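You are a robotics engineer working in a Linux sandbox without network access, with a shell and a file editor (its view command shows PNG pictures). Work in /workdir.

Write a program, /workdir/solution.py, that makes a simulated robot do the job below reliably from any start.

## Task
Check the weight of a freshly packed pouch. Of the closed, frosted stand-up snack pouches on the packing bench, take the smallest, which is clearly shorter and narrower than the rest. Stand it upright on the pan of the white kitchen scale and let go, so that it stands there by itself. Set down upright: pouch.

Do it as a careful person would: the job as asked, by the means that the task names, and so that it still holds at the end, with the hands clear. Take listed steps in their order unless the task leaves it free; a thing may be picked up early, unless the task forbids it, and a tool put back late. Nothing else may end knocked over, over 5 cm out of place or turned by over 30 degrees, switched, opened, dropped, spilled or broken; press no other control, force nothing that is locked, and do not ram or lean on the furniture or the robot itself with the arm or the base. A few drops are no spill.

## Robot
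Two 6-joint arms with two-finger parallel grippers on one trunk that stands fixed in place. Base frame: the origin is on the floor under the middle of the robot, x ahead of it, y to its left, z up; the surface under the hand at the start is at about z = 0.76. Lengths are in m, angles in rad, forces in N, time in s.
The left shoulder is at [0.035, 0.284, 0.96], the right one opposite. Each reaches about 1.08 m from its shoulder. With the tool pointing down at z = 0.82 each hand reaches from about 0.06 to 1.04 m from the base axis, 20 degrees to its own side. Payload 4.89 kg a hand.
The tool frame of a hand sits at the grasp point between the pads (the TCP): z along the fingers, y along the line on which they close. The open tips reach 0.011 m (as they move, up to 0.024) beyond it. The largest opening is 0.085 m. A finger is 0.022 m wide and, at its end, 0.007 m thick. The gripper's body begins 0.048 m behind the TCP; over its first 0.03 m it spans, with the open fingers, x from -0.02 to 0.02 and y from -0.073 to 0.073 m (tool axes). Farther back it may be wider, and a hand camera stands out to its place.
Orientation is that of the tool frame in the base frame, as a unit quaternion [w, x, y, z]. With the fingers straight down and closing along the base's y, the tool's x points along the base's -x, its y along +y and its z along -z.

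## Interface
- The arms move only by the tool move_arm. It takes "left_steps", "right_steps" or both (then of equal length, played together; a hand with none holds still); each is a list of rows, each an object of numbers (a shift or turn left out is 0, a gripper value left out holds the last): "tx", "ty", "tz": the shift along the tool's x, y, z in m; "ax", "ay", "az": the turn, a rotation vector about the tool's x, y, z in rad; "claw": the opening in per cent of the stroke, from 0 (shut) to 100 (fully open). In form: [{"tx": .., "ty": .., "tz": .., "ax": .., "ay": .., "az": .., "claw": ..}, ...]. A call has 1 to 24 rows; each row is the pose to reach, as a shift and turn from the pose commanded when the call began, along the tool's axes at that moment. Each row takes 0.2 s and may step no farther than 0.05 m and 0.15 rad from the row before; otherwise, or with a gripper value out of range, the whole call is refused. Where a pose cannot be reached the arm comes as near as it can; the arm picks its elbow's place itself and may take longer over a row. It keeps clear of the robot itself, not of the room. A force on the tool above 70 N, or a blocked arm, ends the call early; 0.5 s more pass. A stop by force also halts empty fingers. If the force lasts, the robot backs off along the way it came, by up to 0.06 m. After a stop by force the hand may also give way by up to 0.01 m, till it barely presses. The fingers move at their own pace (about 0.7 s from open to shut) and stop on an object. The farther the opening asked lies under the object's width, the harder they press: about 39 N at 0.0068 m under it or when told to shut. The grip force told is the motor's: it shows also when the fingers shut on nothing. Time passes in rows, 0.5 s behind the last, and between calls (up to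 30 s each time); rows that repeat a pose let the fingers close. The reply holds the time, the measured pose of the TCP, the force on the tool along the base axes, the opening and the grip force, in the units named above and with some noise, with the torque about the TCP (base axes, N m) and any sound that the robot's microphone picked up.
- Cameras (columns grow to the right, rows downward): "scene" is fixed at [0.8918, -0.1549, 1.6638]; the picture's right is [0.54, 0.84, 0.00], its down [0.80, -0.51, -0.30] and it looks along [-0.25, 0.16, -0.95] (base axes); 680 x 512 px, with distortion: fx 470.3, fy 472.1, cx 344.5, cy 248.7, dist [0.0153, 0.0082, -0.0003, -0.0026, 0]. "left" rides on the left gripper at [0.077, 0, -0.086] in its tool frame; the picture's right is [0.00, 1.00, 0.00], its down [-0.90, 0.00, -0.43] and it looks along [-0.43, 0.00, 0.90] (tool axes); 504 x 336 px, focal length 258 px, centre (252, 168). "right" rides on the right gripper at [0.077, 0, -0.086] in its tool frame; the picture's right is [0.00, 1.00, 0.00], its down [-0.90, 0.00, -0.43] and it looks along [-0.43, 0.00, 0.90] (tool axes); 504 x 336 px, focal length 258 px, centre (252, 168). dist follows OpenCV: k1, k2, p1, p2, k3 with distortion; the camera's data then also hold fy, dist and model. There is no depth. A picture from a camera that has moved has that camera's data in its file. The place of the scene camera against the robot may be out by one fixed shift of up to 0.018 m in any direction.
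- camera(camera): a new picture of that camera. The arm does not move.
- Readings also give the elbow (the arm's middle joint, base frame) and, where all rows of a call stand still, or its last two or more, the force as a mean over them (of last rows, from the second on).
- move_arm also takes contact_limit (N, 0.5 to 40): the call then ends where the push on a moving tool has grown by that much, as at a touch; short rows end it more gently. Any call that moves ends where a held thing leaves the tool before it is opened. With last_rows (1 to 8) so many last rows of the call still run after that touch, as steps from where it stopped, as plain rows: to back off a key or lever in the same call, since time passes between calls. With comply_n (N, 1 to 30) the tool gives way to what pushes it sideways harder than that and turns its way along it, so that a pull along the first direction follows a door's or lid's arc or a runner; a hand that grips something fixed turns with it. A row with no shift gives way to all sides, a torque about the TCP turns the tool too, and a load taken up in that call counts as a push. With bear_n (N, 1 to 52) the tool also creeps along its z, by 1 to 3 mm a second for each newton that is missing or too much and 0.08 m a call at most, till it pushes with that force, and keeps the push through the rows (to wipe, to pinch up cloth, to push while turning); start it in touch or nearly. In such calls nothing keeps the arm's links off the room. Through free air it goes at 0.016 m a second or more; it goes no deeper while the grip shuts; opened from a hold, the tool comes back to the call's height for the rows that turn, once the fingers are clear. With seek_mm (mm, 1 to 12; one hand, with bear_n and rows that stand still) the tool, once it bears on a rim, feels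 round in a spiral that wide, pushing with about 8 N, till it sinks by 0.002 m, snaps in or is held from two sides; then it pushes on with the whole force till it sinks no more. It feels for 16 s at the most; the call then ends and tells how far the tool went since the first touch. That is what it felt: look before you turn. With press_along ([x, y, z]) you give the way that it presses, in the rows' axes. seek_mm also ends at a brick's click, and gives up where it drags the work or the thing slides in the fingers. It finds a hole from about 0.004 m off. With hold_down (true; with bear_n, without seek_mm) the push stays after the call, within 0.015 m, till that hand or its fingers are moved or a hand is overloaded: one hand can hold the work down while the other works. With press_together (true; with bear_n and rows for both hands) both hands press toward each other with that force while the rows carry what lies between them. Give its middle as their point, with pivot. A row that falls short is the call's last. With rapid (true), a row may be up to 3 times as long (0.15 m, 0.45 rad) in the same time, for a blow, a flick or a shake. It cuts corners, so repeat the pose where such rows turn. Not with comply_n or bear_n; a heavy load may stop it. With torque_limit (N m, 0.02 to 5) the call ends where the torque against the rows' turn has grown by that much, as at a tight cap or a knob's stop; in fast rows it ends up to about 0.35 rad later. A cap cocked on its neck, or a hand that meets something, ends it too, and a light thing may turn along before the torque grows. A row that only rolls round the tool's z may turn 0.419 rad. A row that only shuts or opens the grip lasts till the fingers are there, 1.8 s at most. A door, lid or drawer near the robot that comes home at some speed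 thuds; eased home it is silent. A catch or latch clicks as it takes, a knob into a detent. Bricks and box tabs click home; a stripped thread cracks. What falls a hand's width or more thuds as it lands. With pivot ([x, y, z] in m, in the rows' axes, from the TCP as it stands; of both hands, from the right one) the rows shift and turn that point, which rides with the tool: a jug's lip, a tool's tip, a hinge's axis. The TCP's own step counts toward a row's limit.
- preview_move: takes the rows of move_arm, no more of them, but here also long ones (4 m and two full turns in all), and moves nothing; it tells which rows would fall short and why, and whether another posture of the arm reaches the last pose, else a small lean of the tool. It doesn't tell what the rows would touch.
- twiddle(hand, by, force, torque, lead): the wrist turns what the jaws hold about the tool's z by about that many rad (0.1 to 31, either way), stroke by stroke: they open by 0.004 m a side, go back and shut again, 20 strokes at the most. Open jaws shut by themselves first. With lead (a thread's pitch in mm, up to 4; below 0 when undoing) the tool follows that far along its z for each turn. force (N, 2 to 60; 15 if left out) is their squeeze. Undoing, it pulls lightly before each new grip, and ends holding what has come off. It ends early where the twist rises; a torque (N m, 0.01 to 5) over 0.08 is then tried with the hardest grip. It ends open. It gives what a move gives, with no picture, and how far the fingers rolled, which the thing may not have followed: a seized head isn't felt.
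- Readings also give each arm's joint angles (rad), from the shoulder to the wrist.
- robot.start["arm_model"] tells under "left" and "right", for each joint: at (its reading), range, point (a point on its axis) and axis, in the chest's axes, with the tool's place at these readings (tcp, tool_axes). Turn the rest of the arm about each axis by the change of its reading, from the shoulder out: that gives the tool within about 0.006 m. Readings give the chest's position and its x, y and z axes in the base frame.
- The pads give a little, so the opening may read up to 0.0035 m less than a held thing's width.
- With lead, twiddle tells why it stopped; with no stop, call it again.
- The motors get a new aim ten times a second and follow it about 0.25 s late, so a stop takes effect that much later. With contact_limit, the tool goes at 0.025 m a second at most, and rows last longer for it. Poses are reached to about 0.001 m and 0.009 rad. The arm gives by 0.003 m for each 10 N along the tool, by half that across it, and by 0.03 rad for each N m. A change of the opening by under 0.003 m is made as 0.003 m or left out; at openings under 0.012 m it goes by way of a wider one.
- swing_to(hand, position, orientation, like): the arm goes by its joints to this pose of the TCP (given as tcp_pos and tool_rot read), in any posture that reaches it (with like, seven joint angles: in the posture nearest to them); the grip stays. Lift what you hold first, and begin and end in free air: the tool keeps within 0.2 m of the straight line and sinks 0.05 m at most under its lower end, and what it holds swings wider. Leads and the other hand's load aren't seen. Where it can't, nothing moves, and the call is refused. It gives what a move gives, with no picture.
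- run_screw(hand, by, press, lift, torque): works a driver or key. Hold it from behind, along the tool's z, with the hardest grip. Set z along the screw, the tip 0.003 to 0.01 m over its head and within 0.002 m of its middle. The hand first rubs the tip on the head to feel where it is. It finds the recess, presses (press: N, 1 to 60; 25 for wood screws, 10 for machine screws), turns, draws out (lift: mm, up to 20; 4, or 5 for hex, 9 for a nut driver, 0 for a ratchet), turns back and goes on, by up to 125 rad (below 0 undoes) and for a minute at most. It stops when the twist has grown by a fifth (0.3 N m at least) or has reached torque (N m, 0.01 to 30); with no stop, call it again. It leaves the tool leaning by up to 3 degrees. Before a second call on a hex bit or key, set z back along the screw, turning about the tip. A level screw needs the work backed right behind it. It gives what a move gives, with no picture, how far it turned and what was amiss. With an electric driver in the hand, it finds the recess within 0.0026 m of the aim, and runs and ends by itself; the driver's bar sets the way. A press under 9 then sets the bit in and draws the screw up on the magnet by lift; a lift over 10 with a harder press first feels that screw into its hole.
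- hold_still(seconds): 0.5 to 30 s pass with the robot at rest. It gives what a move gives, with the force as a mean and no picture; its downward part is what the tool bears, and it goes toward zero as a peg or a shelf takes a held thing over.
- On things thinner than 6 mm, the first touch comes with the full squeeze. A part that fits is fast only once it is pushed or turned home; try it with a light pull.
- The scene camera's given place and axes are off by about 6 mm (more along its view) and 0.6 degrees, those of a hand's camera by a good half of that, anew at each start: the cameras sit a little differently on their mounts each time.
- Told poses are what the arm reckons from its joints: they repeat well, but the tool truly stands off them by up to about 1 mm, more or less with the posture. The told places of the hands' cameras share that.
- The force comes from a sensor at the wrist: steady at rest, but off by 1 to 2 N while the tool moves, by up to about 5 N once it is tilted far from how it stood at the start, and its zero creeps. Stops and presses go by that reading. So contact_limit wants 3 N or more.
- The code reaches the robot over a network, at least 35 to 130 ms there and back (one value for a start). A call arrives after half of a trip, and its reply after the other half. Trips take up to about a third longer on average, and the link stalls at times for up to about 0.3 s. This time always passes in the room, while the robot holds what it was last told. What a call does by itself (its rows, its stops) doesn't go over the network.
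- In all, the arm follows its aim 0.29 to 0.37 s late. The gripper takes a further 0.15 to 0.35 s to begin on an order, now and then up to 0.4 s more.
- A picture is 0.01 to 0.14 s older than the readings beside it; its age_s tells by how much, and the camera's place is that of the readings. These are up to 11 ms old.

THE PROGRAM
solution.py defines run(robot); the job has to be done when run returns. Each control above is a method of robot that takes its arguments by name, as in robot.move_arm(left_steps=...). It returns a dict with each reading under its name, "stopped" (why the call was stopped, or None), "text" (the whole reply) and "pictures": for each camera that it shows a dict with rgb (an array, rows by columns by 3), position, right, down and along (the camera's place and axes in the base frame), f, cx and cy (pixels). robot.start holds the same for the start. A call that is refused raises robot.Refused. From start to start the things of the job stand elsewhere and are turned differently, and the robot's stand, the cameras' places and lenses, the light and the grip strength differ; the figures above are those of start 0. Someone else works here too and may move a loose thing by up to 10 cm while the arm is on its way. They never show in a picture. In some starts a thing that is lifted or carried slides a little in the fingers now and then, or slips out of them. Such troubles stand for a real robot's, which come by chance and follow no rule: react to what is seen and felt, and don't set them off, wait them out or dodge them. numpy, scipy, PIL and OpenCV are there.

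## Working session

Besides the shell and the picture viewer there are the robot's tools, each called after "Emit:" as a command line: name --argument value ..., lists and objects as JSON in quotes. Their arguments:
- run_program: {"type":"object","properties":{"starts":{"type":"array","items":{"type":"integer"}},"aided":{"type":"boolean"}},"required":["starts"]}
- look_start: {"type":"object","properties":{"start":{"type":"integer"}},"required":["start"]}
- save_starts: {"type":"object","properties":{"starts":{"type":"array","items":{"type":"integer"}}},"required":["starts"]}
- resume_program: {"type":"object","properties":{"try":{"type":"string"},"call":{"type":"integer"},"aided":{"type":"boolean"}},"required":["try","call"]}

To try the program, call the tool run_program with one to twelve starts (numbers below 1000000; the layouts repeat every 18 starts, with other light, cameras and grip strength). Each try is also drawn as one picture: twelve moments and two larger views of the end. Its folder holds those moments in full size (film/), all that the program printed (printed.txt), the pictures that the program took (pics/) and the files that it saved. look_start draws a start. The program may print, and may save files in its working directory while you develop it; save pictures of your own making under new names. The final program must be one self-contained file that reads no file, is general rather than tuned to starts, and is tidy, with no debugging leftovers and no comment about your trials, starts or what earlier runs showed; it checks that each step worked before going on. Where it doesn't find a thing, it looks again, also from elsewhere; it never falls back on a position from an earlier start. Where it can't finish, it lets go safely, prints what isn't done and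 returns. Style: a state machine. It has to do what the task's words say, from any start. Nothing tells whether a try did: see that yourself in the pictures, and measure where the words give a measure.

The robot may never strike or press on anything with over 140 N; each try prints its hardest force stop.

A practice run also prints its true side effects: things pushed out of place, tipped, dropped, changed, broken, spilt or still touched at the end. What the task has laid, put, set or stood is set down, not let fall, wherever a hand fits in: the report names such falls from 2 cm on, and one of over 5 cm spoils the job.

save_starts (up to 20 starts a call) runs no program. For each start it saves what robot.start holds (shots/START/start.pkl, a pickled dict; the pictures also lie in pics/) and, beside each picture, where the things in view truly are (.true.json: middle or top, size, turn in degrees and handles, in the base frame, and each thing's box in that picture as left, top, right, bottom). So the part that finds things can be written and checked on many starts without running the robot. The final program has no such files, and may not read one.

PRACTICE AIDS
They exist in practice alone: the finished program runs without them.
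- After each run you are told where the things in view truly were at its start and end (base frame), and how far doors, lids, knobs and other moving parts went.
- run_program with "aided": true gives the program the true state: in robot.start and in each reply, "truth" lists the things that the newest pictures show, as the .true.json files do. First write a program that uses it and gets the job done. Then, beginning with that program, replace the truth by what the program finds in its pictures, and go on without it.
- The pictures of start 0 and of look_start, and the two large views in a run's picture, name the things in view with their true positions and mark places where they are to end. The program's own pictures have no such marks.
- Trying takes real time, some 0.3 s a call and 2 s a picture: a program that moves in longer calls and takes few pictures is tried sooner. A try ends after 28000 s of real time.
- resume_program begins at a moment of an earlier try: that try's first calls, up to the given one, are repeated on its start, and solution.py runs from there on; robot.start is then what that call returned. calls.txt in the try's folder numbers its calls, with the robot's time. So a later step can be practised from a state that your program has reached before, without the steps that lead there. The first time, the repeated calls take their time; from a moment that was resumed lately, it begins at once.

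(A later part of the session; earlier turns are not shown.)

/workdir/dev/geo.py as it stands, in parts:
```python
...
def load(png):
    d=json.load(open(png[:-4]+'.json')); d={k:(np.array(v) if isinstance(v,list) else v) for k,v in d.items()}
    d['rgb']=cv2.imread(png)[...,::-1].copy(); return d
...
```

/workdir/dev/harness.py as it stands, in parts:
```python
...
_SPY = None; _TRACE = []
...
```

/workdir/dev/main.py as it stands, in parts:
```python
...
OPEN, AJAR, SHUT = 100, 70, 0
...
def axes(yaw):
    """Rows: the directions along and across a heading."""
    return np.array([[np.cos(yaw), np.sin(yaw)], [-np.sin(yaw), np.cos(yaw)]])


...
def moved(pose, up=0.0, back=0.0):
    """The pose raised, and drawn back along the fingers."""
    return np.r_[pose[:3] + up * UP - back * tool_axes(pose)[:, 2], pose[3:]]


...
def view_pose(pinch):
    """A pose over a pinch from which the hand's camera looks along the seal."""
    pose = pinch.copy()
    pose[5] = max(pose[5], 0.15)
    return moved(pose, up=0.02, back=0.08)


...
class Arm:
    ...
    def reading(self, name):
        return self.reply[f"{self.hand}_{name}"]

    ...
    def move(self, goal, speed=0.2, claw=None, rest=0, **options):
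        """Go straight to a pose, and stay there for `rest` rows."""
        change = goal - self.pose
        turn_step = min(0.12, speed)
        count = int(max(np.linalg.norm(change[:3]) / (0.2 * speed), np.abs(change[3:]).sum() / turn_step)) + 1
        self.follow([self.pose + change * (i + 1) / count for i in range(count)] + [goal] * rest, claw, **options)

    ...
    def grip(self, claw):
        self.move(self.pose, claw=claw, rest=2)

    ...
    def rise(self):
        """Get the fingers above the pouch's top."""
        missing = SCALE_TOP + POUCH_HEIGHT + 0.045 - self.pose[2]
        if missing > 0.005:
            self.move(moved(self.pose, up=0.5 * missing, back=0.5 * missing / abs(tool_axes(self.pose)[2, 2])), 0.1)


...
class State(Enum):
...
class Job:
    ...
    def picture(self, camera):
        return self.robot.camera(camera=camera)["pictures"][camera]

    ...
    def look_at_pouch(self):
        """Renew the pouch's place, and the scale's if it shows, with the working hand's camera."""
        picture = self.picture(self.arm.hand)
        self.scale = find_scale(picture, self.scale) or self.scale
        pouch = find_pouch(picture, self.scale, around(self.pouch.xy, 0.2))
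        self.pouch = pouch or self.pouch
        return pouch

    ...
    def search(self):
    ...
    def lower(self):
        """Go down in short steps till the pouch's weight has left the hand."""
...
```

Emit:
run_program --starts '[2,3,4,5,6,7,10,11,12,13,14,16]' --aided true

```text
start 2: the program ran to its end; ended at 39 s after 26 calls; force stops 0; side effects: none; picture: runs/010_start2/film.png
truly, at the start (base frame, m): small unlabelled pink wafer roll pouch middle [0.795, -0.104, 0.827], turned 9.0 degrees; kitchen scale pan top [0.692, 0.05, 0.778], turned -90.0 degrees; kitchen scale tare button middle [0.588, -0.005, 0.779], slid to -0.0 (shut 0.0, open 0.002); kitchen scale middle [0.674, 0.05, 0.769], turned -90.0 degrees; memo pad middle [0.779, -0.22, 0.764], turned -110.0 degrees; clear wrapper middle [0.821, -0.19, 0.76], its own corners [[0.788, -0.151, 0.76], [0.78, -0.22, 0.76], [0.855, -0.228, 0.76], [0.862, -0.159, 0.76]], 100% lying open
truly, at the end (base frame, m): small unlabelled pink wafer roll pouch middle [0.699, 0.051, 0.845]; kitchen scale pan top [0.692, 0.05, 0.778], turned -90.0 degrees
truly, parts that move: kitchen scale tare button slides from 0 (shut) to 2 (open) mm: -0 at the start, -0 to -0 on the way, -0 at the end; tea carton flap turns from 0 (shut) to 88 (open) degrees: 52 at the start, 52 to 52 on the way, 52 at the end
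TRACE sear appr [r l0 t0] pinc lift carr lowe rele insp conf END [ 7.  1. 67.]

start 3: the program ran to its end; ended at 39 s after 28 calls; force stops 0; side effects: none; picture: runs/010_start3/film.png
truly, at the start (base frame, m): small unlabelled pink wafer roll pouch middle [0.769, -0.017, 0.827], turned 165.0 degrees; kitchen scale pan top [0.566, 0.05, 0.778], turned -90.0 degrees; mains lead plug middle [0.687, 0.403, 0.767], turned -128.0 degrees; kitchen scale tare button middle [0.462, -0.005, 0.779], slid to -0.0 (shut 0.0, open 0.002); charging cable tip middle [0.814, 0.284, 0.763], turned -122.0 degrees; memo pad middle [0.729, -0.22, 0.764], turned -110.0 degrees; kitchen scale middle [0.548, 0.05, 0.769], turned -90.0 degrees; charging cable middle [0.774, 0.466, 0.763]; clear wrapper middle [0.771, -0.189, 0.76], its own corners [[0.738, -0.151, 0.76], [0.73, -0.22, 0.76], [0.805, -0.228, 0.76], [0.812, -0.159, 0.76]], 100% lying open; mains lead middle [0.784, 0.506, 0.763]
truly, at the end (base frame, m): small unlabelled pink wafer roll pouch middle [0.551, 0.065, 0.845]; kitchen scale pan top [0.566, 0.05, 0.778], turned -90.0 degrees
truly, parts that move: kitchen scale tare button slides from 0 (shut) to 2 (open) mm: -0 at the start, -0 to -0 on the way, -0 at the end
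TRACE sear appr [l l0 t0] [l l0 t0] pinc lift carr lowe rele insp conf END [-15.  15.  67.]

start 4: the program ran to its end; ended at 36 s after 24 calls; force stops 0; side effects: none; picture: runs/010_start4/film.png
truly, at the start (base frame, m): small unlabelled pink wafer roll pouch middle [0.693, -0.062, 0.827], turned 129.0 degrees; kitchen scale pan top [0.698, 0.122, 0.778], turned -90.0 degrees; memo pad middle [0.729, -0.22, 0.764], turned -110.0 degrees; mains lead plug middle [0.687, 0.403, 0.767], turned -128.0 degrees; clear wrapper middle [0.771, -0.19, 0.76], its own corners [[0.738, -0.151, 0.76], [0.73, -0.22, 0.76], [0.805, -0.228, 0.76], [0.812, -0.159, 0.76]], 100% lying open; charging cable middle [0.774, 0.466, 0.763]; tea carton flap middle [0.877, -0.338, 0.768], turned to 52.0 degrees (shut 0.0, open 88.0); charging cable tip middle [0.814, 0.284, 0.763], turned -122.0 degrees; mains lead middle [0.784, 0.506, 0.763]; tea carton middle [0.943, -0.334, 0.772], turned 94.0 degrees; foil tea packet middle [0.945, -0.333, 0.77], turned 94.0 degrees; jelly cup middle [0.955, -0.264, 0.772], turned -90.0 degrees; mains lead connector middle [0.697, 0.621, 0.766], turned 90.0 degrees; kitchen scale middle [0.68, 0.122, 0.769], turned -90.0 degrees; kitchen scale tare button middle [0.594, 0.067, 0.779], slid to -0.0 (shut 0.0, open 0.002); charging cable plug middle [0.709, 0.695, 0.763], turned 113.0 degrees
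truly, at the end (base frame, m): small unlabelled pink wafer roll pouch middle [0.697, 0.125, 0.845]; kitchen scale pan top [0.698, 0.122, 0.778], turned -90.0 degrees
truly, parts that move: tea carton flap turns from 0 (shut) to 88 (open) degrees: 52 at the start, 52 to 52 on the way, 52 at the end; kitchen scale tare button slides from 0 (shut) to 2 (open) mm: -0 at the start, -0 to -0 on the way, -0 at the end
TRACE sear appr [l l0 t0] pinc lift carr lowe rele insp conf END [-1.  3. 67.]

start 5: the program ran to its end; ended at 46 s after 29 calls; force stops 0; side effects: pink pouch tipped; small unlabelled pink wafer roll pouch was let fall 4 cm into its place; picture: runs/010_start5/film.png
truly, at the start (base frame, m): small unlabelled pink wafer roll pouch middle [0.921, -0.118, 0.828], turned -23.0 degrees; kitchen scale pan top [0.631, 0.1, 0.778], turned -90.0 degrees; kitchen scale middle [0.613, 0.1, 0.769], turned -90.0 degrees; kitchen scale tare button middle [0.527, 0.045, 0.779], slid to -0.0 (shut 0.0, open 0.002); memo pad middle [0.729, -0.17, 0.764], turned -110.0 degrees; mains lead plug middle [0.687, 0.453, 0.767], turned -128.0 degrees; clear wrapper middle [0.771, -0.14, 0.76], its own corners [[0.738, -0.101, 0.76], [0.73, -0.17, 0.76], [0.805, -0.178, 0.76], [0.812, -0.109, 0.76]], 100% lying open; charging cable tip middle [0.814, 0.334, 0.763], turned -122.0 degrees; tea carton flap middle [0.877, -0.288, 0.768], turned to 52.0 degrees (shut 0.0, open 88.0); charging cable middle [0.774, 0.516, 0.763]
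truly, at the end (base frame, m): small unlabelled pink wafer roll pouch middle [0.593, 0.07, 0.794]; kitchen scale pan top [0.631, 0.1, 0.778], turned -90.0 degrees
truly, parts that move: kitchen scale tare button slides from 0 (shut) to 2 (open) mm: -0 at the start, -0 to -0 on the way, -0 at the end; tea carton flap turns from 0 (shut) to 88 (open) degrees: 52 at the start, 52 to 52 on the way, 52 at the end
TRACE sear appr [r l0 t10] pinc lift carr lowe rele insp appr give END [-38. -30.  16.]

start 6: the program ran to its end; ended at 32 s after 21 calls; force stops 0; side effects: none; picture: runs/010_start6/film.png
truly, at the start (base frame, m): small unlabelled pink wafer roll pouch middle [0.777, -0.033, 0.827], turned 76.0 degrees; kitchen scale pan top [0.698, 0.149, 0.778], turned -90.0 degrees; kitchen scale tare button middle [0.594, 0.094, 0.779], slid to -0.0 (shut 0.0, open 0.002); kitchen scale middle [0.68, 0.149, 0.769], turned -90.0 degrees; mains lead plug middle [0.687, 0.403, 0.767], turned -128.0 degrees; memo pad middle [0.729, -0.22, 0.764], turned -110.0 degrees; clear wrapper middle [0.771, -0.19, 0.76], its own corners [[0.738, -0.151, 0.76], [0.73, -0.22, 0.76], [0.805, -0.228, 0.76], [0.812, -0.159, 0.76]], 100% lying open; charging cable tip middle [0.814, 0.284, 0.763], turned -122.0 degrees; charging cable middle [0.774, 0.466, 0.763]; mains lead middle [0.784, 0.506, 0.763]; mains lead connector middle [0.697, 0.621, 0.766], turned 90.0 degrees
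truly, at the end (base frame, m): small unlabelled pink wafer roll pouch middle [0.691, 0.145, 0.845]; kitchen scale pan top [0.698, 0.149, 0.778], turned -90.0 degrees
truly, parts that move: kitchen scale tare button slides from 0 (shut) to 2 (open) mm: -0 at the start, -0 to -0 on the way, -0 at the end
TRACE sear appr [r l0 t0] pinc lift carr lowe rele insp conf END [-7. -4. 67.]

start 7: the program ran to its end; ended at 47 s after 26 calls; force stops 0; side effects: none; picture: runs/010_start7/film.png
truly, at the start (base frame, m): small unlabelled pink wafer roll pouch middle [0.81, -0.289, 0.828], turned 6.0 degrees; kitchen scale pan top [0.698, 0.247, 0.778], turned -90.0 degrees; kitchen scale tare button middle [0.594, 0.192, 0.779], slid to -0.0 (shut 0.0, open 0.002); tea carton flap middle [0.877, -0.238, 0.768], turned to 52.0 degrees (shut 0.0, open 88.0); kitchen scale middle [0.68, 0.247, 0.769], turned -90.0 degrees; memo pad middle [0.729, -0.12, 0.764], turned -110.0 degrees; tea carton middle [0.943, -0.234, 0.772], turned 94.0 degrees; clear wrapper middle [0.771, -0.09, 0.76], its own corners [[0.738, -0.051, 0.76], [0.73, -0.12, 0.76], [0.805, -0.128, 0.76], [0.812, -0.059, 0.76]], 100% lying open; foil tea packet middle [0.945, -0.233, 0.77], turned 94.0 degrees; jelly cup middle [0.955, -0.164, 0.772], turned -90.0 degrees; mains lead plug middle [0.687, 0.503, 0.767], turned -128.0 degrees; jelly cup middle [1.031, -0.285, 0.772], turned -90.0 degrees; charging cable tip middle [0.814, 0.384, 0.763], turned -122.0 degrees
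truly, at the end (base frame, m): small unlabelled pink wafer roll pouch middle [0.703, 0.252, 0.845]; kitchen scale pan top [0.698, 0.247, 0.778], turned -90.0 degrees
truly, parts that move: kitchen scale tare button slides from 0 (shut) to 2 (open) mm: -0 at the start, -0 to -0 on the way, -0 at the end; tea carton flap turns from 0 (shut) to 88 (open) degrees: 52 at the start, 52 to 52 on the way, 52 at the end
TRACE sear appr [r l0 t15] pinc lift carr lowe rele insp conf END [ 5.  5. 67.]

start 10: the program ran to its end; ended at 38 s after 26 calls; force stops 0; side effects: none; picture: runs/010_start10/film.png
truly, at the start (base frame, m): small unlabelled pink wafer roll pouch middle [0.801, 0.096, 0.828], turned 7.0 degrees; kitchen scale pan top [0.698, 0.233, 0.778], turned -90.0 degrees; memo pad middle [0.729, -0.17, 0.764], turned -110.0 degrees; kitchen scale tare button middle [0.594, 0.178, 0.779], slid to -0.0 (shut 0.0, open 0.002); clear wrapper middle [0.771, -0.14, 0.76], its own corners [[0.738, -0.101, 0.76], [0.73, -0.17, 0.76], [0.805, -0.178, 0.76], [0.812, -0.109, 0.76]], 100% lying open; mains lead plug middle [0.687, 0.453, 0.767], turned -128.0 degrees; kitchen scale middle [0.68, 0.233, 0.769], turned -90.0 degrees; charging cable middle [0.774, 0.516, 0.763]
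truly, at the end (base frame, m): small unlabelled pink wafer roll pouch middle [0.701, 0.231, 0.845]; kitchen scale pan top [0.698, 0.233, 0.778], turned -90.0 degrees
truly, parts that move: kitchen scale tare button slides from 0 (shut) to 2 (open) mm: -0 at the start, -0 to -0 on the way, -0 at the end
TRACE sear appr [l l0 t0] pinc lift carr lowe rele insp conf END [ 3. -2. 67.]

start 11: the program ran to its end; ended at 29 s after 17 calls; force stops 0; side effects: pink pouch tipped; pink pouch was dropped, not set down; small unlabelled pink wafer roll pouch was let fall 5 cm into its place; picture: runs/010_start11/film.png
truly, at the start (base frame, m): small unlabelled pink wafer roll pouch middle [0.777, 0.055, 0.827], turned 139.0 degrees; kitchen scale pan top [0.748, 0.228, 0.778], turned -90.0 degrees; mains lead plug middle [0.737, 0.503, 0.767], turned -128.0 degrees; kitchen scale middle [0.73, 0.228, 0.769], turned -90.0 degrees; kitchen scale tare button middle [0.644, 0.173, 0.779], slid to -0.0 (shut 0.0, open 0.002); charging cable tip middle [0.864, 0.384, 0.763], turned -122.0 degrees; memo pad middle [0.779, -0.12, 0.764], turned -110.0 degrees; charging cable middle [0.824, 0.566, 0.763]; clear wrapper middle [0.821, -0.09, 0.76], its own corners [[0.788, -0.051, 0.76], [0.78, -0.12, 0.76], [0.855, -0.128, 0.76], [0.862, -0.059, 0.76]], 100% lying open; mains lead middle [0.834, 0.606, 0.763]
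truly, at the end (base frame, m): small unlabelled pink wafer roll pouch middle [0.799, 0.225, 0.793]; kitchen scale pan top [0.748, 0.228, 0.778], turned -90.0 degrees
truly, parts that move: kitchen scale tare button slides from 0 (shut) to 2 (open) mm: -0 at the start, -0 to -0 on the way, -0 at the end; tea carton flap turns from 0 (shut) to 88 (open) degrees: 52 at the start, 52 to 52 on the way, 52 at the end
TRACE sear appr [l l0 t0] pinc lift carr <stopped in row 14 (left  z0.925> reco appr give END [51. -3. 15.]

start 12: the program ran to its end; ended at 39 s after 27 calls; force stops 0; side effects: none; picture: runs/010_start12/film.png
truly, at the start (base frame, m): small unlabelled pink wafer roll pouch middle [0.813, 0.0, 0.827], turned -168.0 degrees; kitchen scale pan top [0.58, 0.1, 0.778], turned -90.0 degrees; kitchen scale middle [0.562, 0.1, 0.769], turned -90.0 degrees; memo pad middle [0.779, -0.17, 0.764], turned -110.0 degrees; mains lead plug middle [0.737, 0.453, 0.767], turned -128.0 degrees; kitchen scale tare button middle [0.476, 0.045, 0.779], slid to -0.0 (shut 0.0, open 0.002); clear wrapper middle [0.821, -0.14, 0.76], its own corners [[0.788, -0.101, 0.76], [0.78, -0.17, 0.76], [0.855, -0.178, 0.76], [0.862, -0.109, 0.76]], 100% lying open; charging cable tip middle [0.864, 0.334, 0.763], turned -122.0 degrees; charging cable middle [0.824, 0.516, 0.763]; mains lead middle [0.834, 0.556, 0.763]; tea carton flap middle [0.927, -0.288, 0.768], turned to 52.0 degrees (shut 0.0, open 88.0)
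truly, at the end (base frame, m): small unlabelled pink wafer roll pouch middle [0.575, 0.102, 0.845]; kitchen scale pan top [0.58, 0.1, 0.778], turned -90.0 degrees
truly, parts that move: kitchen scale tare button slides from 0 (shut) to 2 (open) mm: -0 at the start, -0 to -0 on the way, -0 at the end; tea carton flap turns from 0 (shut) to 88 (open) degrees: 52 at the start, 52 to 52 on the way, 52 at the end
TRACE sear appr [r l0 t0] pinc lift carr lowe rele insp conf END [-5.  2. 67.]

start 13: the program ran to its end; ended at 42 s after 25 calls; force stops 0; side effects: none; picture: runs/010_start13/film.png
truly, at the start (base frame, m): small unlabelled pink wafer roll pouch middle [0.861, -0.363, 0.828], turned 11.0 degrees; kitchen scale pan top [0.561, 0.1, 0.778], turned -90.0 degrees; kitchen scale middle [0.543, 0.1, 0.769], turned -90.0 degrees; kitchen scale tare button middle [0.457, 0.045, 0.779], slid to -0.0 (shut 0.0, open 0.002); memo pad middle [0.679, -0.17, 0.764], turned -110.0 degrees; clear wrapper middle [0.721, -0.139, 0.76], its own corners [[0.688, -0.101, 0.76], [0.68, -0.17, 0.76], [0.755, -0.178, 0.76], [0.762, -0.109, 0.76]], 100% lying open
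truly, at the end (base frame, m): small unlabelled pink wafer roll pouch middle [0.568, 0.099, 0.845]; kitchen scale pan top [0.561, 0.1, 0.778], turned -90.0 degrees
truly, parts that move: kitchen scale tare button slides from 0 (shut) to 2 (open) mm: -0 at the start, -0 to -0 on the way, -0 at the end; tea carton flap turns from 0 (shut) to 88 (open) degrees: 52 at the start, 52 to 52 on the way, 52 at the end
TRACE sear appr [r l0 t0] pinc lift carr lowe rele insp conf END [ 7. -1. 67.]

start 14: the program ran to its end; ended at 47 s after 27 calls; force stops 0; side effects: none; picture: runs/010_start14/film.png
truly, at the start (base frame, m): small unlabelled pink wafer roll pouch middle [0.743, -0.267, 0.828], turned 27.0 degrees; kitchen scale pan top [0.648, 0.286, 0.778], turned -90.0 degrees; kitchen scale tare button middle [0.544, 0.231, 0.779], slid to -0.0 (shut 0.0, open 0.002); kitchen scale middle [0.63, 0.286, 0.769], turned -90.0 degrees; memo pad middle [0.679, -0.12, 0.764], turned -110.0 degrees; clear wrapper middle [0.721, -0.09, 0.76], its own corners [[0.688, -0.051, 0.76], [0.68, -0.12, 0.76], [0.755, -0.128, 0.76], [0.762, -0.059, 0.76]], 100% lying open; tea carton flap middle [0.827, -0.238, 0.768], turned to 52.0 degrees (shut 0.0, open 88.0); charging cable tip middle [0.764, 0.384, 0.763], turned -122.0 degrees
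truly, at the end (base frame, m): small unlabelled pink wafer roll pouch middle [0.659, 0.299, 0.845]; kitchen scale pan top [0.648, 0.286, 0.778], turned -90.0 degrees
truly, parts that move: kitchen scale tare button slides from 0 (shut) to 2 (open) mm: -0 at the start, -0 to -0 on the way, -0 at the end; tea carton flap turns from 0 (shut) to 88 (open) degrees: 52 at the start, 52 to 52 on the way, 52 at the end
TRACE sear appr [r l0 t15] pinc lift carr lowe rele insp conf END [11. 13. 67.]

start 16: the program ran to its end; ended at 36 s after 24 calls; force stops 0; side effects: none; picture: runs/010_start16/film.png
truly, at the start (base frame, m): small unlabelled pink wafer roll pouch middle [0.797, -0.03, 0.827], turned 89.0 degrees; kitchen scale pan top [0.614, 0.05, 0.778], turned -90.0 degrees; kitchen scale middle [0.596, 0.05, 0.769], turned -90.0 degrees; kitchen scale tare button middle [0.51, -0.005, 0.779], slid to -0.0 (shut 0.0, open 0.002); memo pad middle [0.779, -0.22, 0.764], turned -110.0 degrees; clear wrapper middle [0.821, -0.19, 0.76], its own corners [[0.788, -0.151, 0.76], [0.78, -0.22, 0.76], [0.855, -0.228, 0.76], [0.862, -0.159, 0.76]], 100% lying open; charging cable tip middle [0.864, 0.284, 0.763], turned -122.0 degrees
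truly, at the end (base frame, m): small unlabelled pink wafer roll pouch middle [0.62, 0.053, 0.845]; kitchen scale pan top [0.614, 0.05, 0.778], turned -90.0 degrees
truly, parts that move: kitchen scale tare button slides from 0 (shut) to 2 (open) mm: -0 at the start, -0 to -0 on the way, -0 at the end; tea carton flap turns from 0 (shut) to 88 (open) degrees: 52 at the start, 52 to 52 on the way, 52 at the end
TRACE sear appr [l l0 t0] pinc lift carr lowe rele insp conf END [ 6.  3. 67.]
```

```bash
cd /workdir; sed -n '/STATE pinch/,$p' runs/010_start5/trace.txt; echo; sed -n '/STATE lift/,$p' runs/010_start11/trace.txt; ls runs/010_start5 runs/010_start5/film; grep -h "left the tool" -r runs/010_start11/*.txt | head -3
```

```text
STATE pinch
  5 t=9.0 r [ 0.9164 -0.1144  0.9336] op 0.0851 g 0 F [0.8, -0.2, -0.9] pouch [0.921, -0.118, 0.828] rel [ 6. -2.] below 106 
  scale: none right
  pouch: [ 0.919 -0.115] yaw 157 floor 0.760 standing 0.71 err [ 3. -2.] true [0.921, -0.118, 0.828]
  7 t=11.8 r [ 0.9166 -0.1145  0.8932] op 0.0851 g 0 F [0.2, 0.3, -0.8] pouch [0.921, -0.118, 0.828] rel [ 5. -2.] below 65 
  scale: none right
  pouch: [ 0.919 -0.115] yaw -23 floor 0.760 standing 0.67 err [-3.  2.] true [0.921, -0.118, 0.828]
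  9 t=15.5 r [ 0.9175 -0.1145  0.8925] op 0.0016 g 16 F [0.32, 0.31, -0.84] pouch [0.92, -0.117, 0.828] rel [ 3. -1.] below 64 
STATE lift
  10 t=17.5 r [ 0.9175 -0.1146  0.9247] op 0.0016 g 15 F [0.6, 0.0, -1.8] pouch [0.923, -0.116, 0.838] rel [6. 1.] below 87 
STATE carry
  11 t=23.0 r [0.6505 0.0788 0.9258] op 0.0016 g 16 F [-0.2, -0.5, -1.3] pouch [0.694, 0.05, 0.859] rel [51.  9.] below 67 
  12 t=24.0 r [0.6391 0.0874 0.925 ] op 0.0016 g 15 F [0.9, -0.5, -0.9] pouch [0.68, 0.059, 0.858] rel [49.  9.] below 67 
  scale: none right
  scale: [0.62  0.115] yaw 1 left err [-11.  15.]
  15 t=25.7 r [0.6187 0.1167 0.9254] op 0.0016 g 16 F [0.7, -0.5, -0.8] pouch [0.655, 0.089, 0.858] rel [45.  5.] below 67 
  scale: [0.634 0.101] yaw 1 right err [3. 1.]
  17 t=27.0 r [0.6321 0.1023 0.9256] op 0.0016 g 15 F [-1.3, 0.3, -1.0] pouch [0.662, 0.081, 0.856] rel [36.  6.] below 70 
  scale: [0.634 0.103] yaw -0 right err [3. 3.]
STATE lower
  19 t=28.8 r [0.632  0.1022 0.9235] op 0.0016 g 15 F [-0.32, 0.18, -0.57] pouch [0.662, 0.081, 0.854] rel [36.  6.] below 70 
  20 t=30.3 r [0.6323 0.1022 0.9206] op 0.0016 g 15 F [0.03, -0.45, -0.29] pouch [0.661, 0.08, 0.851] rel [36.  4.] below 70 
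  21 t=31.9 r [0.6322 0.1022 0.9165] op 0.0016 g 15 F [0.13, -0.09, -0.42] pouch [0.661, 0.08, 0.849] rel [36.  4.] below 68 
  22 t=33.4 r [0.6321 0.1022 0.9136] op 0.0016 g 15 F [-0.36, -0.48, -0.46] pouch [0.66, 0.08, 0.848] rel [35.  4.] below 66 
  23 t=35.0 r [0.6321 0.1023 0.9098] op 0.0016 g 16 F [-0.25, -0.11, 0.38] pouch [0.658, 0.079, 0.846] rel [35.  1.] below 64 
STATE release
  24 t=36.9 r [0.6321 0.1023 0.9098] op 0.0591 g 0 F [-0.24, -0.08, 0.09] pouch [0.644, 0.065, 0.839] rel [ 35. -18.] below 71 
  25 t=38.3 r [0.6291 0.1058 0.9584] op 0.0591 g 0 F [-0.3, -0.2, -1.3] pouch [0.593, 0.07, 0.794] rel [ -1. -51.] below 164 
  26 t=39.7 r [0.6227 0.112  1.0089] op 0.0851 g 0 F [0.1, 0.0, -0.7] pouch [0.593, 0.07, 0.794] rel [  8. -51.] below 215 
STATE inspect
  scale: [0.632 0.101] yaw 0 right err [1. 1.]
  pouch: [0.619 0.068] yaw -18 floor 0.778 LYING 0.95 err [25.  6.] true [0.593, 0.07, 0.794]
STATE approach
STATE give_up
Not done: the small pouch does not stand on the scale's pan, as the pouch has fallen over.
  28 t=41.3 r [0.6227 0.112  1.009 ] op 0.0851 g 0 F [0.1, 0.02, -0.64] pouch [0.593, 0.07, 0.794] rel [  8. -51.] below 215 
  29 t=45.9 r [ 0.3403 -0.5596  1.1001] op 0.0851 g 0 F [1.5, 1.8, -2.1] pouch [0.593, 0.07, 0.794] rel [651. 192.] below 306 

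STATE lift
  10 t=16.2 l [0.7751 0.0535 0.9261] op 0.0016 g 19 F [0.3, 0.0, -1.3] pouch [0.776, 0.052, 0.858] rel [ 2. -1.] below 68 
STATE carry
  11 t=19.6 l [0.7425 0.2435 0.9253] op 0.0000 g 19 F [0.1, -0.7, 0.0] pouch [0.799, 0.225, 0.793] rel [53. 27.] below 132 stopped in row 14 (left hand): the held thing left the tool; the comma
CARRY: stopped in row 14 (left hand): the held thing left the tool; the commanded pose is now the measured one
STATE recover
  12 t=21.7 l [0.7424 0.2433 0.9255] op 0.0852 g 0 F [0.03, -0.68, 0.0] pouch [0.799, 0.225, 0.793] rel [53. 27.] below 132 
  13 t=22.7 l [0.7422 0.2433 0.958 ] op 0.0852 g 0 F [-0.5, 0.1, -0.5] pouch [0.799, 0.225, 0.793] rel [53. 27.] below 165 
  14 t=24.0 l [0.7336 0.2522 1.0127] op 0.0852 g 0 F [0.3, 0.0, -0.3] pouch [0.799, 0.225, 0.793] rel [65. 27.] below 220 
  scale: [0.748 0.223] yaw -1 left err [ 0. -5.]
  pouch: [0.782 0.199] yaw 71 floor 0.778 LYING 0.74 err [-30.   8.] true [0.799, 0.225, 0.793]
STATE approach
STATE give_up
Not done: the small pouch does not stand on the scale's pan, as the pouch has fallen over.
  16 t=25.5 l [0.7337 0.2521 1.0126] op 0.0852 g 0 F [0.01, 0.01, -0.25] pouch [0.799, 0.225, 0.793] rel [65. 27.] below 220 
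  17 t=28.8 l [0.3402 0.5603 1.1004] op 0.0852 g 0 F [-0.7, -0.9, 0.0] pouch [0.799, 0.225, 0.793] rel [547. 153.] below 307 
runs/010_start5:
calls.txt
film
film.png
log.pkl
pics
printed.txt
solution.py
trace.txt

runs/010_start5/film:
00_0s.png
01_0s.png
02_0s.png
03_7s.png
04_16s.png
05_23s.png
06_23s.png
07_29s.png
08_35s.png
09_41s.png
10_41s.png
11_46s.png
  11 t=19.6 l [0.7425 0.2435 0.9253] op 0.0000 g 19 F [0.1, -0.7, 0.0] pouch [0.799, 0.225, 0.793] rel [53. 27.] below 132 stopped in row 14 (left hand): the held thing left the tool; the comma
CARRY: stopped in row 14 (left hand): the held thing left the tool; the commanded pose is now the measured one
```

View /workdir/runs/010_start5/film.png

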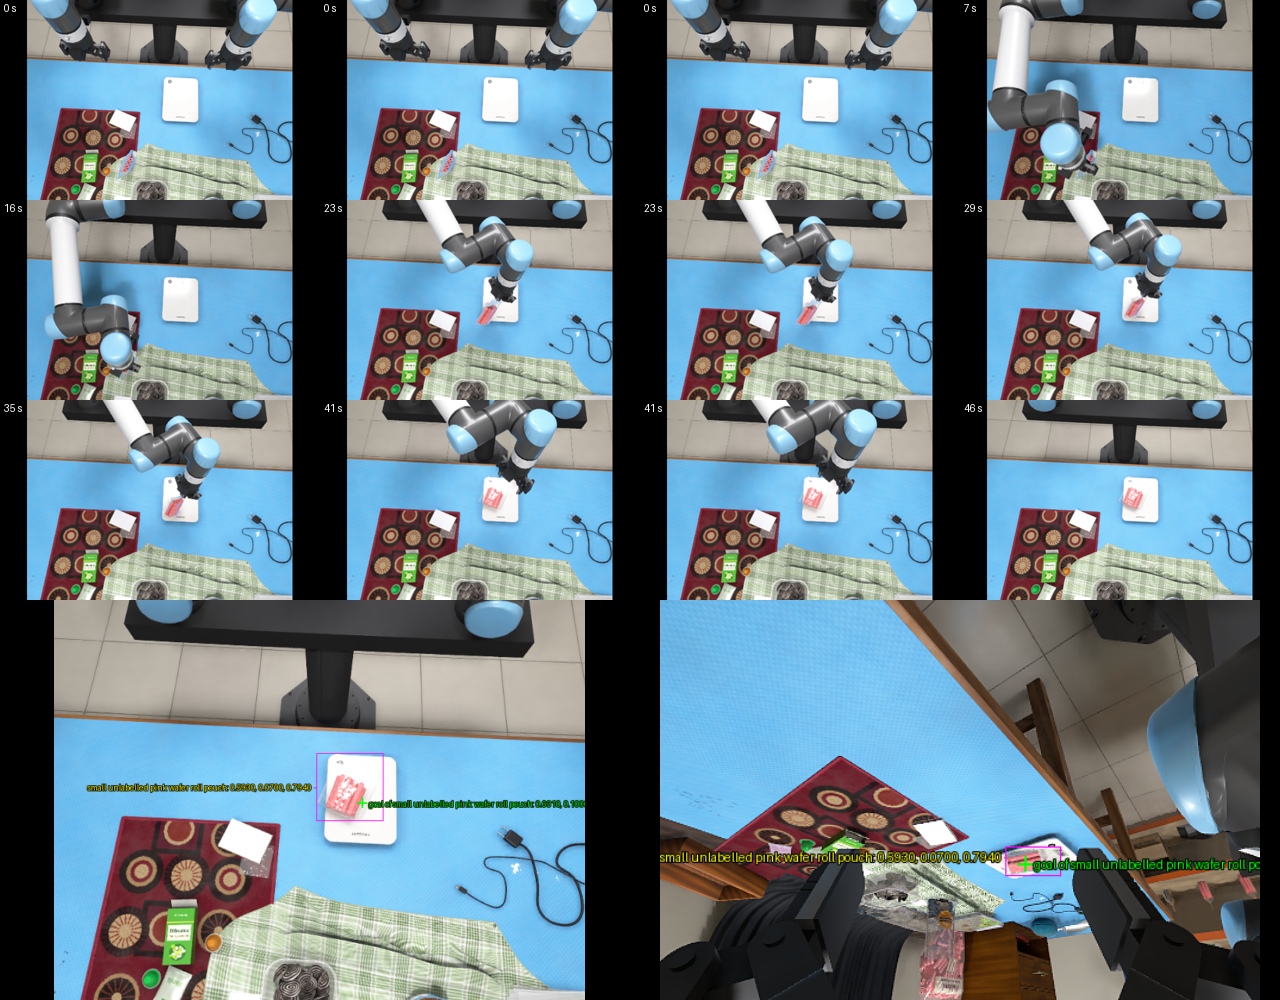

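```bash
cd /workdir; cat > dev/x1.py <<'E'

# ---- experiment: repeated lifts at several depths
def _rel(job):
    t=_SPY.K['small unlabelled']; a=job.arm; p=np.array(a.reading('tcp_pos'))
    r=axes(a.pose[3])@(np.array(t['centre'])-p)[:2]*1e3
    return '%.0f,%.0f,%.0f|%.1f'%(r[0],r[1],(p[2]-t['centre'][2])*1e3,a.reading('opening')*1e3)
def _run(robot):
    global PINCH_BELOW_TOP
    job=Job(robot); st=job.search()
    for depth in DEPTHS:
        PINCH_BELOW_TOP=0.014+depth/1000; job.picks=job.searches=0
        st=State.APPROACH
        while st not in (State.LIFT,State.GIVE_UP):
            try: st=getattr(job,st.name.lower())()
            except Stopped: st=State.RECOVER
        del _TRACE[:]
        if st is State.GIVE_UP: _OUT.append('gave up: %s'%job.trouble); break
        a=job.arm; base=a.pose.copy(); line=['d%d g%.0f'%(depth,a.reading('gripper_force')),_rel(job)]
        try:
            a.move(moved(base,up=0.033),0.04); line.append(_rel(job)); job.picture(a.hand)
            for dx in (-0.06,-0.12,-0.06,0):
                a.move(moved(base,up=0.033)+np.r_[dx,0,0,0,0,0],0.07); line.append(_rel(job))
            job.picture(a.hand)
            a.move(moved(base,up=0.001),0.03,rest=2); line.append(_rel(job))
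            a.grip(AJAR); line.append('rel '+_rel(job))
        except Stopped as e:
            line.append('SLIP '+_rel(job)); a.grip(OPEN)
        a.rise(); a.move(view_pose(base),claw=OPEN); job.look_at_pouch()
        _OUT.append(' '.join(line))
    del _TRACE[:]; _TRACE.append('\n'+'\n'.join(_OUT))
_OUT=[]
DEPTHS=[14,0,24,14,0,24,14,0]
E
cat dev/main.py dev/harness.py dev/x1.py > solution.py
```

```text
(no output)
```

Emit:
run_program --starts '[5,11,2]' --aided true

```text
start 5: the program ran to its end; ended at 162 s after 123 calls; force stops 0; side effects: none; picture: runs/011_start5/film.png
truly, at the start (base frame, m): small unlabelled pink wafer roll pouch middle [0.921, -0.118, 0.828], turned -23.0 degrees; kitchen scale pan top [0.631, 0.1, 0.778], turned -90.0 degrees; kitchen scale middle [0.613, 0.1, 0.769], turned -90.0 degrees; kitchen scale tare button middle [0.527, 0.045, 0.779], slid to -0.0 (shut 0.0, open 0.002); memo pad middle [0.729, -0.17, 0.764], turned -110.0 degrees; mains lead plug middle [0.687, 0.453, 0.767], turned -128.0 degrees; clear wrapper middle [0.771, -0.14, 0.76], its own corners [[0.738, -0.101, 0.76], [0.73, -0.17, 0.76], [0.805, -0.178, 0.76], [0.812, -0.109, 0.76]], 100% lying open; charging cable tip middle [0.814, 0.334, 0.763], turned -122.0 degrees; tea carton flap middle [0.877, -0.288, 0.768], turned to 52.0 degrees (shut 0.0, open 88.0); charging cable middle [0.774, 0.516, 0.763]
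truly, at the end (base frame, m): small unlabelled pink wafer roll pouch middle [0.918, -0.116, 0.828]; kitchen scale pan top [0.631, 0.1, 0.778], turned -90.0 degrees; spiral biscuit middle [1.002, -0.037, 0.791], turned 128.0 degrees; spiral biscuit middle [1.028, -0.037, 0.805], turned -81.0 degrees; spiral biscuit middle [1.007, -0.063, 0.777], turned 137.0 degrees; spiral biscuit middle [1.019, -0.011, 0.801], turned 151.0 degrees; spiral biscuit middle [1.001, -0.04, 0.778], turned -111.0 degrees; spiral biscuit middle [1.043, -0.038, 0.805], turned 59.0 degrees; spiral biscuit middle [1.048, -0.053, 0.798], turned 4.0 degrees; jelly cup middle [0.955, -0.214, 0.772], turned -90.0 degrees; spiral biscuit middle [1.026, -0.004, 0.796], turned 114.0 degrees; spiral biscuit middle [1.043, -0.053, 0.784], turned 160.0 degrees; spiral biscuit middle [1.058, -0.032, 0.798], turned -112.0 degrees; spiral biscuit middle [1.031, -0.048, 0.773], turned 63.0 degrees; spiral biscuit middle [1.011, -0.021, 0.77], turned -115.0 degrees; spiral biscuit middle [1.039, -0.007, 0.791], turned -77.0 degrees
truly, parts that move: kitchen scale tare button slides from 0 (shut) to 2 (open) mm: -0 at the start, -0 to -0 on the way, -0 at the end; tea carton flap turns from 0 (shut) to 88 (open) degrees: 52 at the start, 52 to 52 on the way, 52 at the end
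TRACE 
d14 g16 4,5,51|1.6 3,-0,55|1.6 2,-0,56|1.6 1,0,56|1.6 2,-1,56|1.6 1,-1,56|1.6 2,-0,54|1.6 rel 1,-1,52|59.1
gave up: the pouch does not stay in the fingers END [ 287. -216.   50.]

start 11: the program ran to its end; ended at 29 s after 21 calls; force stops 0; side effects: pink pouch tipped; small unlabelled pink wafer roll pouch was let fall 4 cm into its place; picture: runs/011_start11/film.png
truly, at the start (base frame, m): small unlabelled pink wafer roll pouch middle [0.777, 0.055, 0.827], turned 139.0 degrees; kitchen scale pan top [0.748, 0.228, 0.778], turned -90.0 degrees; mains lead plug middle [0.737, 0.503, 0.767], turned -128.0 degrees; kitchen scale middle [0.73, 0.228, 0.769], turned -90.0 degrees; kitchen scale tare button middle [0.644, 0.173, 0.779], slid to -0.0 (shut 0.0, open 0.002); charging cable tip middle [0.864, 0.384, 0.763], turned -122.0 degrees; memo pad middle [0.779, -0.12, 0.764], turned -110.0 degrees; charging cable middle [0.824, 0.566, 0.763]; clear wrapper middle [0.821, -0.09, 0.76], its own corners [[0.788, -0.051, 0.76], [0.78, -0.12, 0.76], [0.855, -0.128, 0.76], [0.862, -0.059, 0.76]], 100% lying open; mains lead middle [0.834, 0.606, 0.763]
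truly, at the end (base frame, m): small unlabelled pink wafer roll pouch middle [0.83, 0.101, 0.781]; kitchen scale pan top [0.748, 0.228, 0.778], turned -90.0 degrees; kitchen scale middle [0.73, 0.228, 0.769], turned -90.0 degrees; clear wrapper middle [0.821, -0.09, 0.76], its own corners [[0.788, -0.051, 0.76], [0.78, -0.12, 0.76], [0.855, -0.128, 0.76], [0.862, -0.059, 0.76]], 100% lying open; memo pad middle [0.779, -0.12, 0.764], turned -110.0 degrees; spiral biscuit middle [1.052, 0.013, 0.791], turned 128.0 degrees; spiral biscuit middle [1.055, 0.064, 0.78], turned 79.0 degrees; spiral biscuit middle [1.07, 0.039, 0.801], turned 151.0 degrees; spiral biscuit middle [1.067, 0.08, 0.784], turned -38.0 degrees; spiral biscuit middle [1.078, 0.013, 0.805], turned -81.0 degrees; spiral biscuit middle [1.057, -0.013, 0.777], turned 137.0 degrees; spiral biscuit middle [1.081, 0.08, 0.778], turned 174.0 degrees; spiral biscuit middle [1.099, 0.071, 0.795], turned -74.0 degrees; spiral biscuit middle [1.098, -0.003, 0.798], turned 4.0 degrees; jelly cup middle [1.005, -0.164, 0.772], turned -90.0 degrees; spiral biscuit middle [1.11, 0.093, 0.793], turned 14.0 degrees
truly, parts that move: kitchen scale tare button slides from 0 (shut) to 2 (open) mm: -0 at the start, -0 to -0 on the way, -0 at the end; tea carton flap turns from 0 (shut) to 88 (open) degrees: 52 at the start, 52 to 52 on the way, 52 at the end
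TRACE 
d14 g20 3,-7,48|2.0 -7,-7,52|1.6 -7,-4,58|1.6 -2,-4,62|1.6 2,-2,64|1.6 -7,-1,78|1.6 -6,4,60|1.6 rel -3,19,59|59.6
gave up: the pouch has fallen over END [  82. -127.    3.]

start 2: the program ran to its end; ended at 104 s after 76 calls; force stops 0; side effects: pink pouch tipped; pink pouch was dropped, not set down; small unlabelled pink wafer roll pouch was let fall 16 cm into its place; picture: runs/011_start2/film.png
truly, at the start (base frame, m): small unlabelled pink wafer roll pouch middle [0.795, -0.104, 0.827], turned 9.0 degrees; kitchen scale pan top [0.692, 0.05, 0.778], turned -90.0 degrees; kitchen scale tare button middle [0.588, -0.005, 0.779], slid to -0.0 (shut 0.0, open 0.002); kitchen scale middle [0.674, 0.05, 0.769], turned -90.0 degrees; memo pad middle [0.779, -0.22, 0.764], turned -110.0 degrees; clear wrapper middle [0.821, -0.19, 0.76], its own corners [[0.788, -0.151, 0.76], [0.78, -0.22, 0.76], [0.855, -0.228, 0.76], [0.862, -0.159, 0.76]], 100% lying open
truly, at the end (base frame, m): small unlabelled pink wafer roll pouch middle [0.908, -0.064, 0.779]; kitchen scale pan top [0.692, 0.05, 0.778], turned -90.0 degrees
truly, parts that move: kitchen scale tare button slides from 0 (shut) to 2 (open) mm: -0 at the start, -0 to -0 on the way, -0 at the end; tea carton flap turns from 0 (shut) to 88 (open) degrees: 52 at the start, 52 to 52 on the way, 52 at the end
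TRACE 
d14 g38 -4,-1,53|1.3 -8,0,56|1.3 -7,-1,57|1.3 -9,-1,58|1.3 -8,-1,57|1.3 -9,-1,58|1.3 -9,-1,54|1.3 rel -12,-5,53|59.5
d0 g38 -2,1,66|1.3 SLIP 4,-3,99|0.0
d24 g38 -3,3,41|1.6 -7,-2,43|1.6 -11,-1,44|1.6 -10,-1,46|1.3 -12,-3,49|1.6 -8,-0,50|1.6 -7,-3,46|1.3 rel -12,-8,43|59.5
d14 g38 -3,3,51|1.6 -5,-0,49|1.6 -4,-2,49|1.3 -3,-2,49|1.3 -5,-2,49|1.3 -4,-3,48|1.3 -3,-4,48|1.3 rel -1,25,44|60.1
gave up: the pouch has fallen over END [ 216. -114.    1.]
```

```bash
cd /workdir; sed -n 28,62p runs/011_start5/trace.txt | cut -c1-190; echo; tail -22 runs/011_start2/trace.txt | cut -c1-190; python3 - <<'E'
import pickle,cv2,numpy as np
ims=[]
for f,idx in (('runs/011_start11/log.pkl',(3,4,5)),('runs/011_start2/log.pkl',(-4,-3,-2))):
    L=pickle.load(open(f,'rb'))
    ims.append(np.hstack([L[i]['pic']['rgb'][...,::-1] for i in idx]))
cv2.imwrite('/tmp/m.png',np.vstack(ims))
E
```

```text
  pouch: [ 0.918 -0.114] yaw 157 floor 0.760 standing 0.27 err [ 1. -2.] true [0.918, -0.116, 0.828]
STATE approach
  plan right [-23.   0.  10.]
  22 t=33.5 r [ 0.9031 -0.1075  0.9911] op 0.0851 g 0 F [0.5, 0.0, -1.2] pouch [0.918, -0.116, 0.828] rel [17. -2.] below 163 
  scale: none right
  pouch: none
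STATE search
  scale: [0.64  0.086] yaw 0 scene err [  9. -14.]
  pouch: none
  25 t=38.7 r [ 0.3402 -0.5594  1.0996] op 0.0851 g 0 F [1.3, 2.3, -2.1] pouch [0.918, -0.116, 0.828] rel [ 707. -174.] below 272 
  pouch: [ 0.93  -0.125] yaw -20 floor 0.760 standing 0.37 err [15. -5.] true [0.918, -0.116, 0.828]
STATE approach
  plan right [-20.   0.  10.]
  27 t=44.4 r [ 0.915  -0.1207  0.992 ] op 0.0851 g 0 F [-0.1, 0.1, -1.0] pouch [0.918, -0.116, 0.828] rel [1. 5.] below 164 
  scale: none right
  pouch: [ 0.918 -0.115] yaw -22 floor 0.760 standing 0.41 err [-0.  1.] true [0.918, -0.116, 0.828]
STATE pinch
  29 t=47.0 r [ 0.9169 -0.1136  0.9327] op 0.0851 g 0 F [0.5, 0.0, -0.4] pouch [0.918, -0.116, 0.828] rel [ 2. -2.] below 105 
  scale: none right
  pouch: [ 1.112 -0.259] yaw 12 floor 0.760 standing 0.30 err [ 160. -180.] true [0.918, -0.116, 0.828]
STATE recover
  31 t=48.7 r [ 0.9169 -0.1136  0.9326] op 0.0851 g 0 F [0.68, -0.16, -0.59] pouch [0.918, -0.116, 0.828] rel [ 2. -2.] below 105 
  32 t=49.8 r [ 0.9148 -0.113   0.958 ] op 0.0851 g 0 F [0.7, -0.1, -1.8] pouch [0.918, -0.116, 0.828] rel [ 4. -2.] below 130 
  33 t=51.2 r [ 0.9015 -0.1078  1.0112] op 0.0851 g 0 F [0.4, -0.5, -1.0] pouch [0.918, -0.116, 0.828] rel [18. -2.] below 183 
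  scale: none right
  pouch: none
STATE search
  scale: [0.641 0.086] yaw 0 scene err [ 10. -14.]
  pouch: none
  36 t=56.4 r [ 0.3399 -0.5592  1.1006] op 0.0851 g 0 F [1.1, 1.5, -2.6] pouch [0.918, -0.116, 0.828] rel [ 706. -178.] below 273 
  pouch: [ 0.929 -0.126] yaw -23 floor 0.760 standing 0.37 err [14. -5.] true [0.918, -0.116, 0.828]
STATE approach
  plan right [-23.   0.  10.]
  38 t=61.4 r [ 0.9148 -0.1198  0.9906] op 0.0851 g 0 F [-0.1, 0.3, -1.4] pouch [0.918, -0.116, 0.828] rel [1. 5.] below 163 
  scale: none right

  60 t=79.7 r [ 0.7883 -0.1232  0.9119] op 0.0016 g 38 F [-0.1, 0.0, -0.7] pouch [0.783, -0.124, 0.863] rel [-5. -0.] below 49 
  62 t=81.6 r [ 0.728  -0.1235  0.9117] op 0.0013 g 38 F [0.3, -0.2, -0.7] pouch [0.724, -0.126, 0.863] rel [-4. -2.] below 49 
  63 t=83.3 r [ 0.668  -0.1237  0.912 ] op 0.0013 g 39 F [0.5, 0.1, -0.1] pouch [0.665, -0.126, 0.863] rel [-3. -2.] below 49 
  64 t=85.1 r [ 0.728  -0.1229  0.912 ] op 0.0013 g 38 F [-0.1, 0.0, -0.7] pouch [0.723, -0.125, 0.863] rel [-5. -2.] below 49 
  65 t=86.8 r [ 0.7885 -0.1232  0.9118] op 0.0013 g 38 F [0.0, -0.4, -0.7] pouch [0.785, -0.126, 0.864] rel [-4. -3.] below 48 
  67 t=89.3 r [ 0.7882 -0.1228  0.8797] op 0.0013 g 38 F [0.55, 0.21, -0.53] pouch [0.785, -0.127, 0.832] rel [-3. -4.] below 48 
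  68 t=92.0 r [ 0.7884 -0.1229  0.8795] op 0.0601 g 0 F [0.4, -0.18, -0.26] pouch [0.786, -0.098, 0.835] rel [-1. 25.] below 44 
  69 t=93.5 r [ 0.7884 -0.123   0.9575] op 0.0601 g 0 F [0.3, 0.0, -0.9] pouch [0.791, -0.095, 0.911] rel [ 4. 28.] below 46 
  70 t=95.3 r [ 0.7762 -0.1239  0.9778] op 0.0848 g 0 F [0.4, -0.1, -0.3] pouch [0.779, -0.083, 0.941] rel [ 5. 41.] below 37 
  scale: none right
  pouch: [ 0.972 -0.015] yaw 171 floor 0.760 standing 0.35 err [-179.  -98.] true [0.779, -0.083, 0.941]
STATE approach
  plan right [-9.  0. 35.]
  72 t=97.8 r [ 0.9191 -0.0063  0.9769] op 0.0848 g 0 F [0.1, 1.1, -1.7] pouch [0.937, 0.031, 0.945] rel [12. 40.] below 32 
  scale: none right
  pouch: none
STATE search
  scale: [0.688 0.067] yaw 0 scene err [-4. 17.]
  pouch: none
  75 t=103.6 r [ 0.3405 -0.5605  1.0992] op 0.0848 g 0 F [1.3, -0.7, -1.6] pouch [0.908, -0.064, 0.779] rel [ 742. -135.] below 320 
  pouch: [ 0.919 -0.024] yaw 68 floor 0.760 LYING 0.96 err [41.  5.] true [0.908, -0.064, 0.779]
STATE approachTraceback (most recent call last):
  File "<stdin>", line 5, in <module>
    return _nx.concatenate(arrs, 1, dtype=dtype, casting=casting)
           ~~~~~~~~~~~~~~~^^^^^^^^^^^^^^^^^^^^^^^^^^^^^^^^^^^^^^^
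ValueError: all the input array dimensions except for the concatenation axis must match exactly, but along dimension 0, the array at index 0 has size 336 and the array at index 2 has size 512
```

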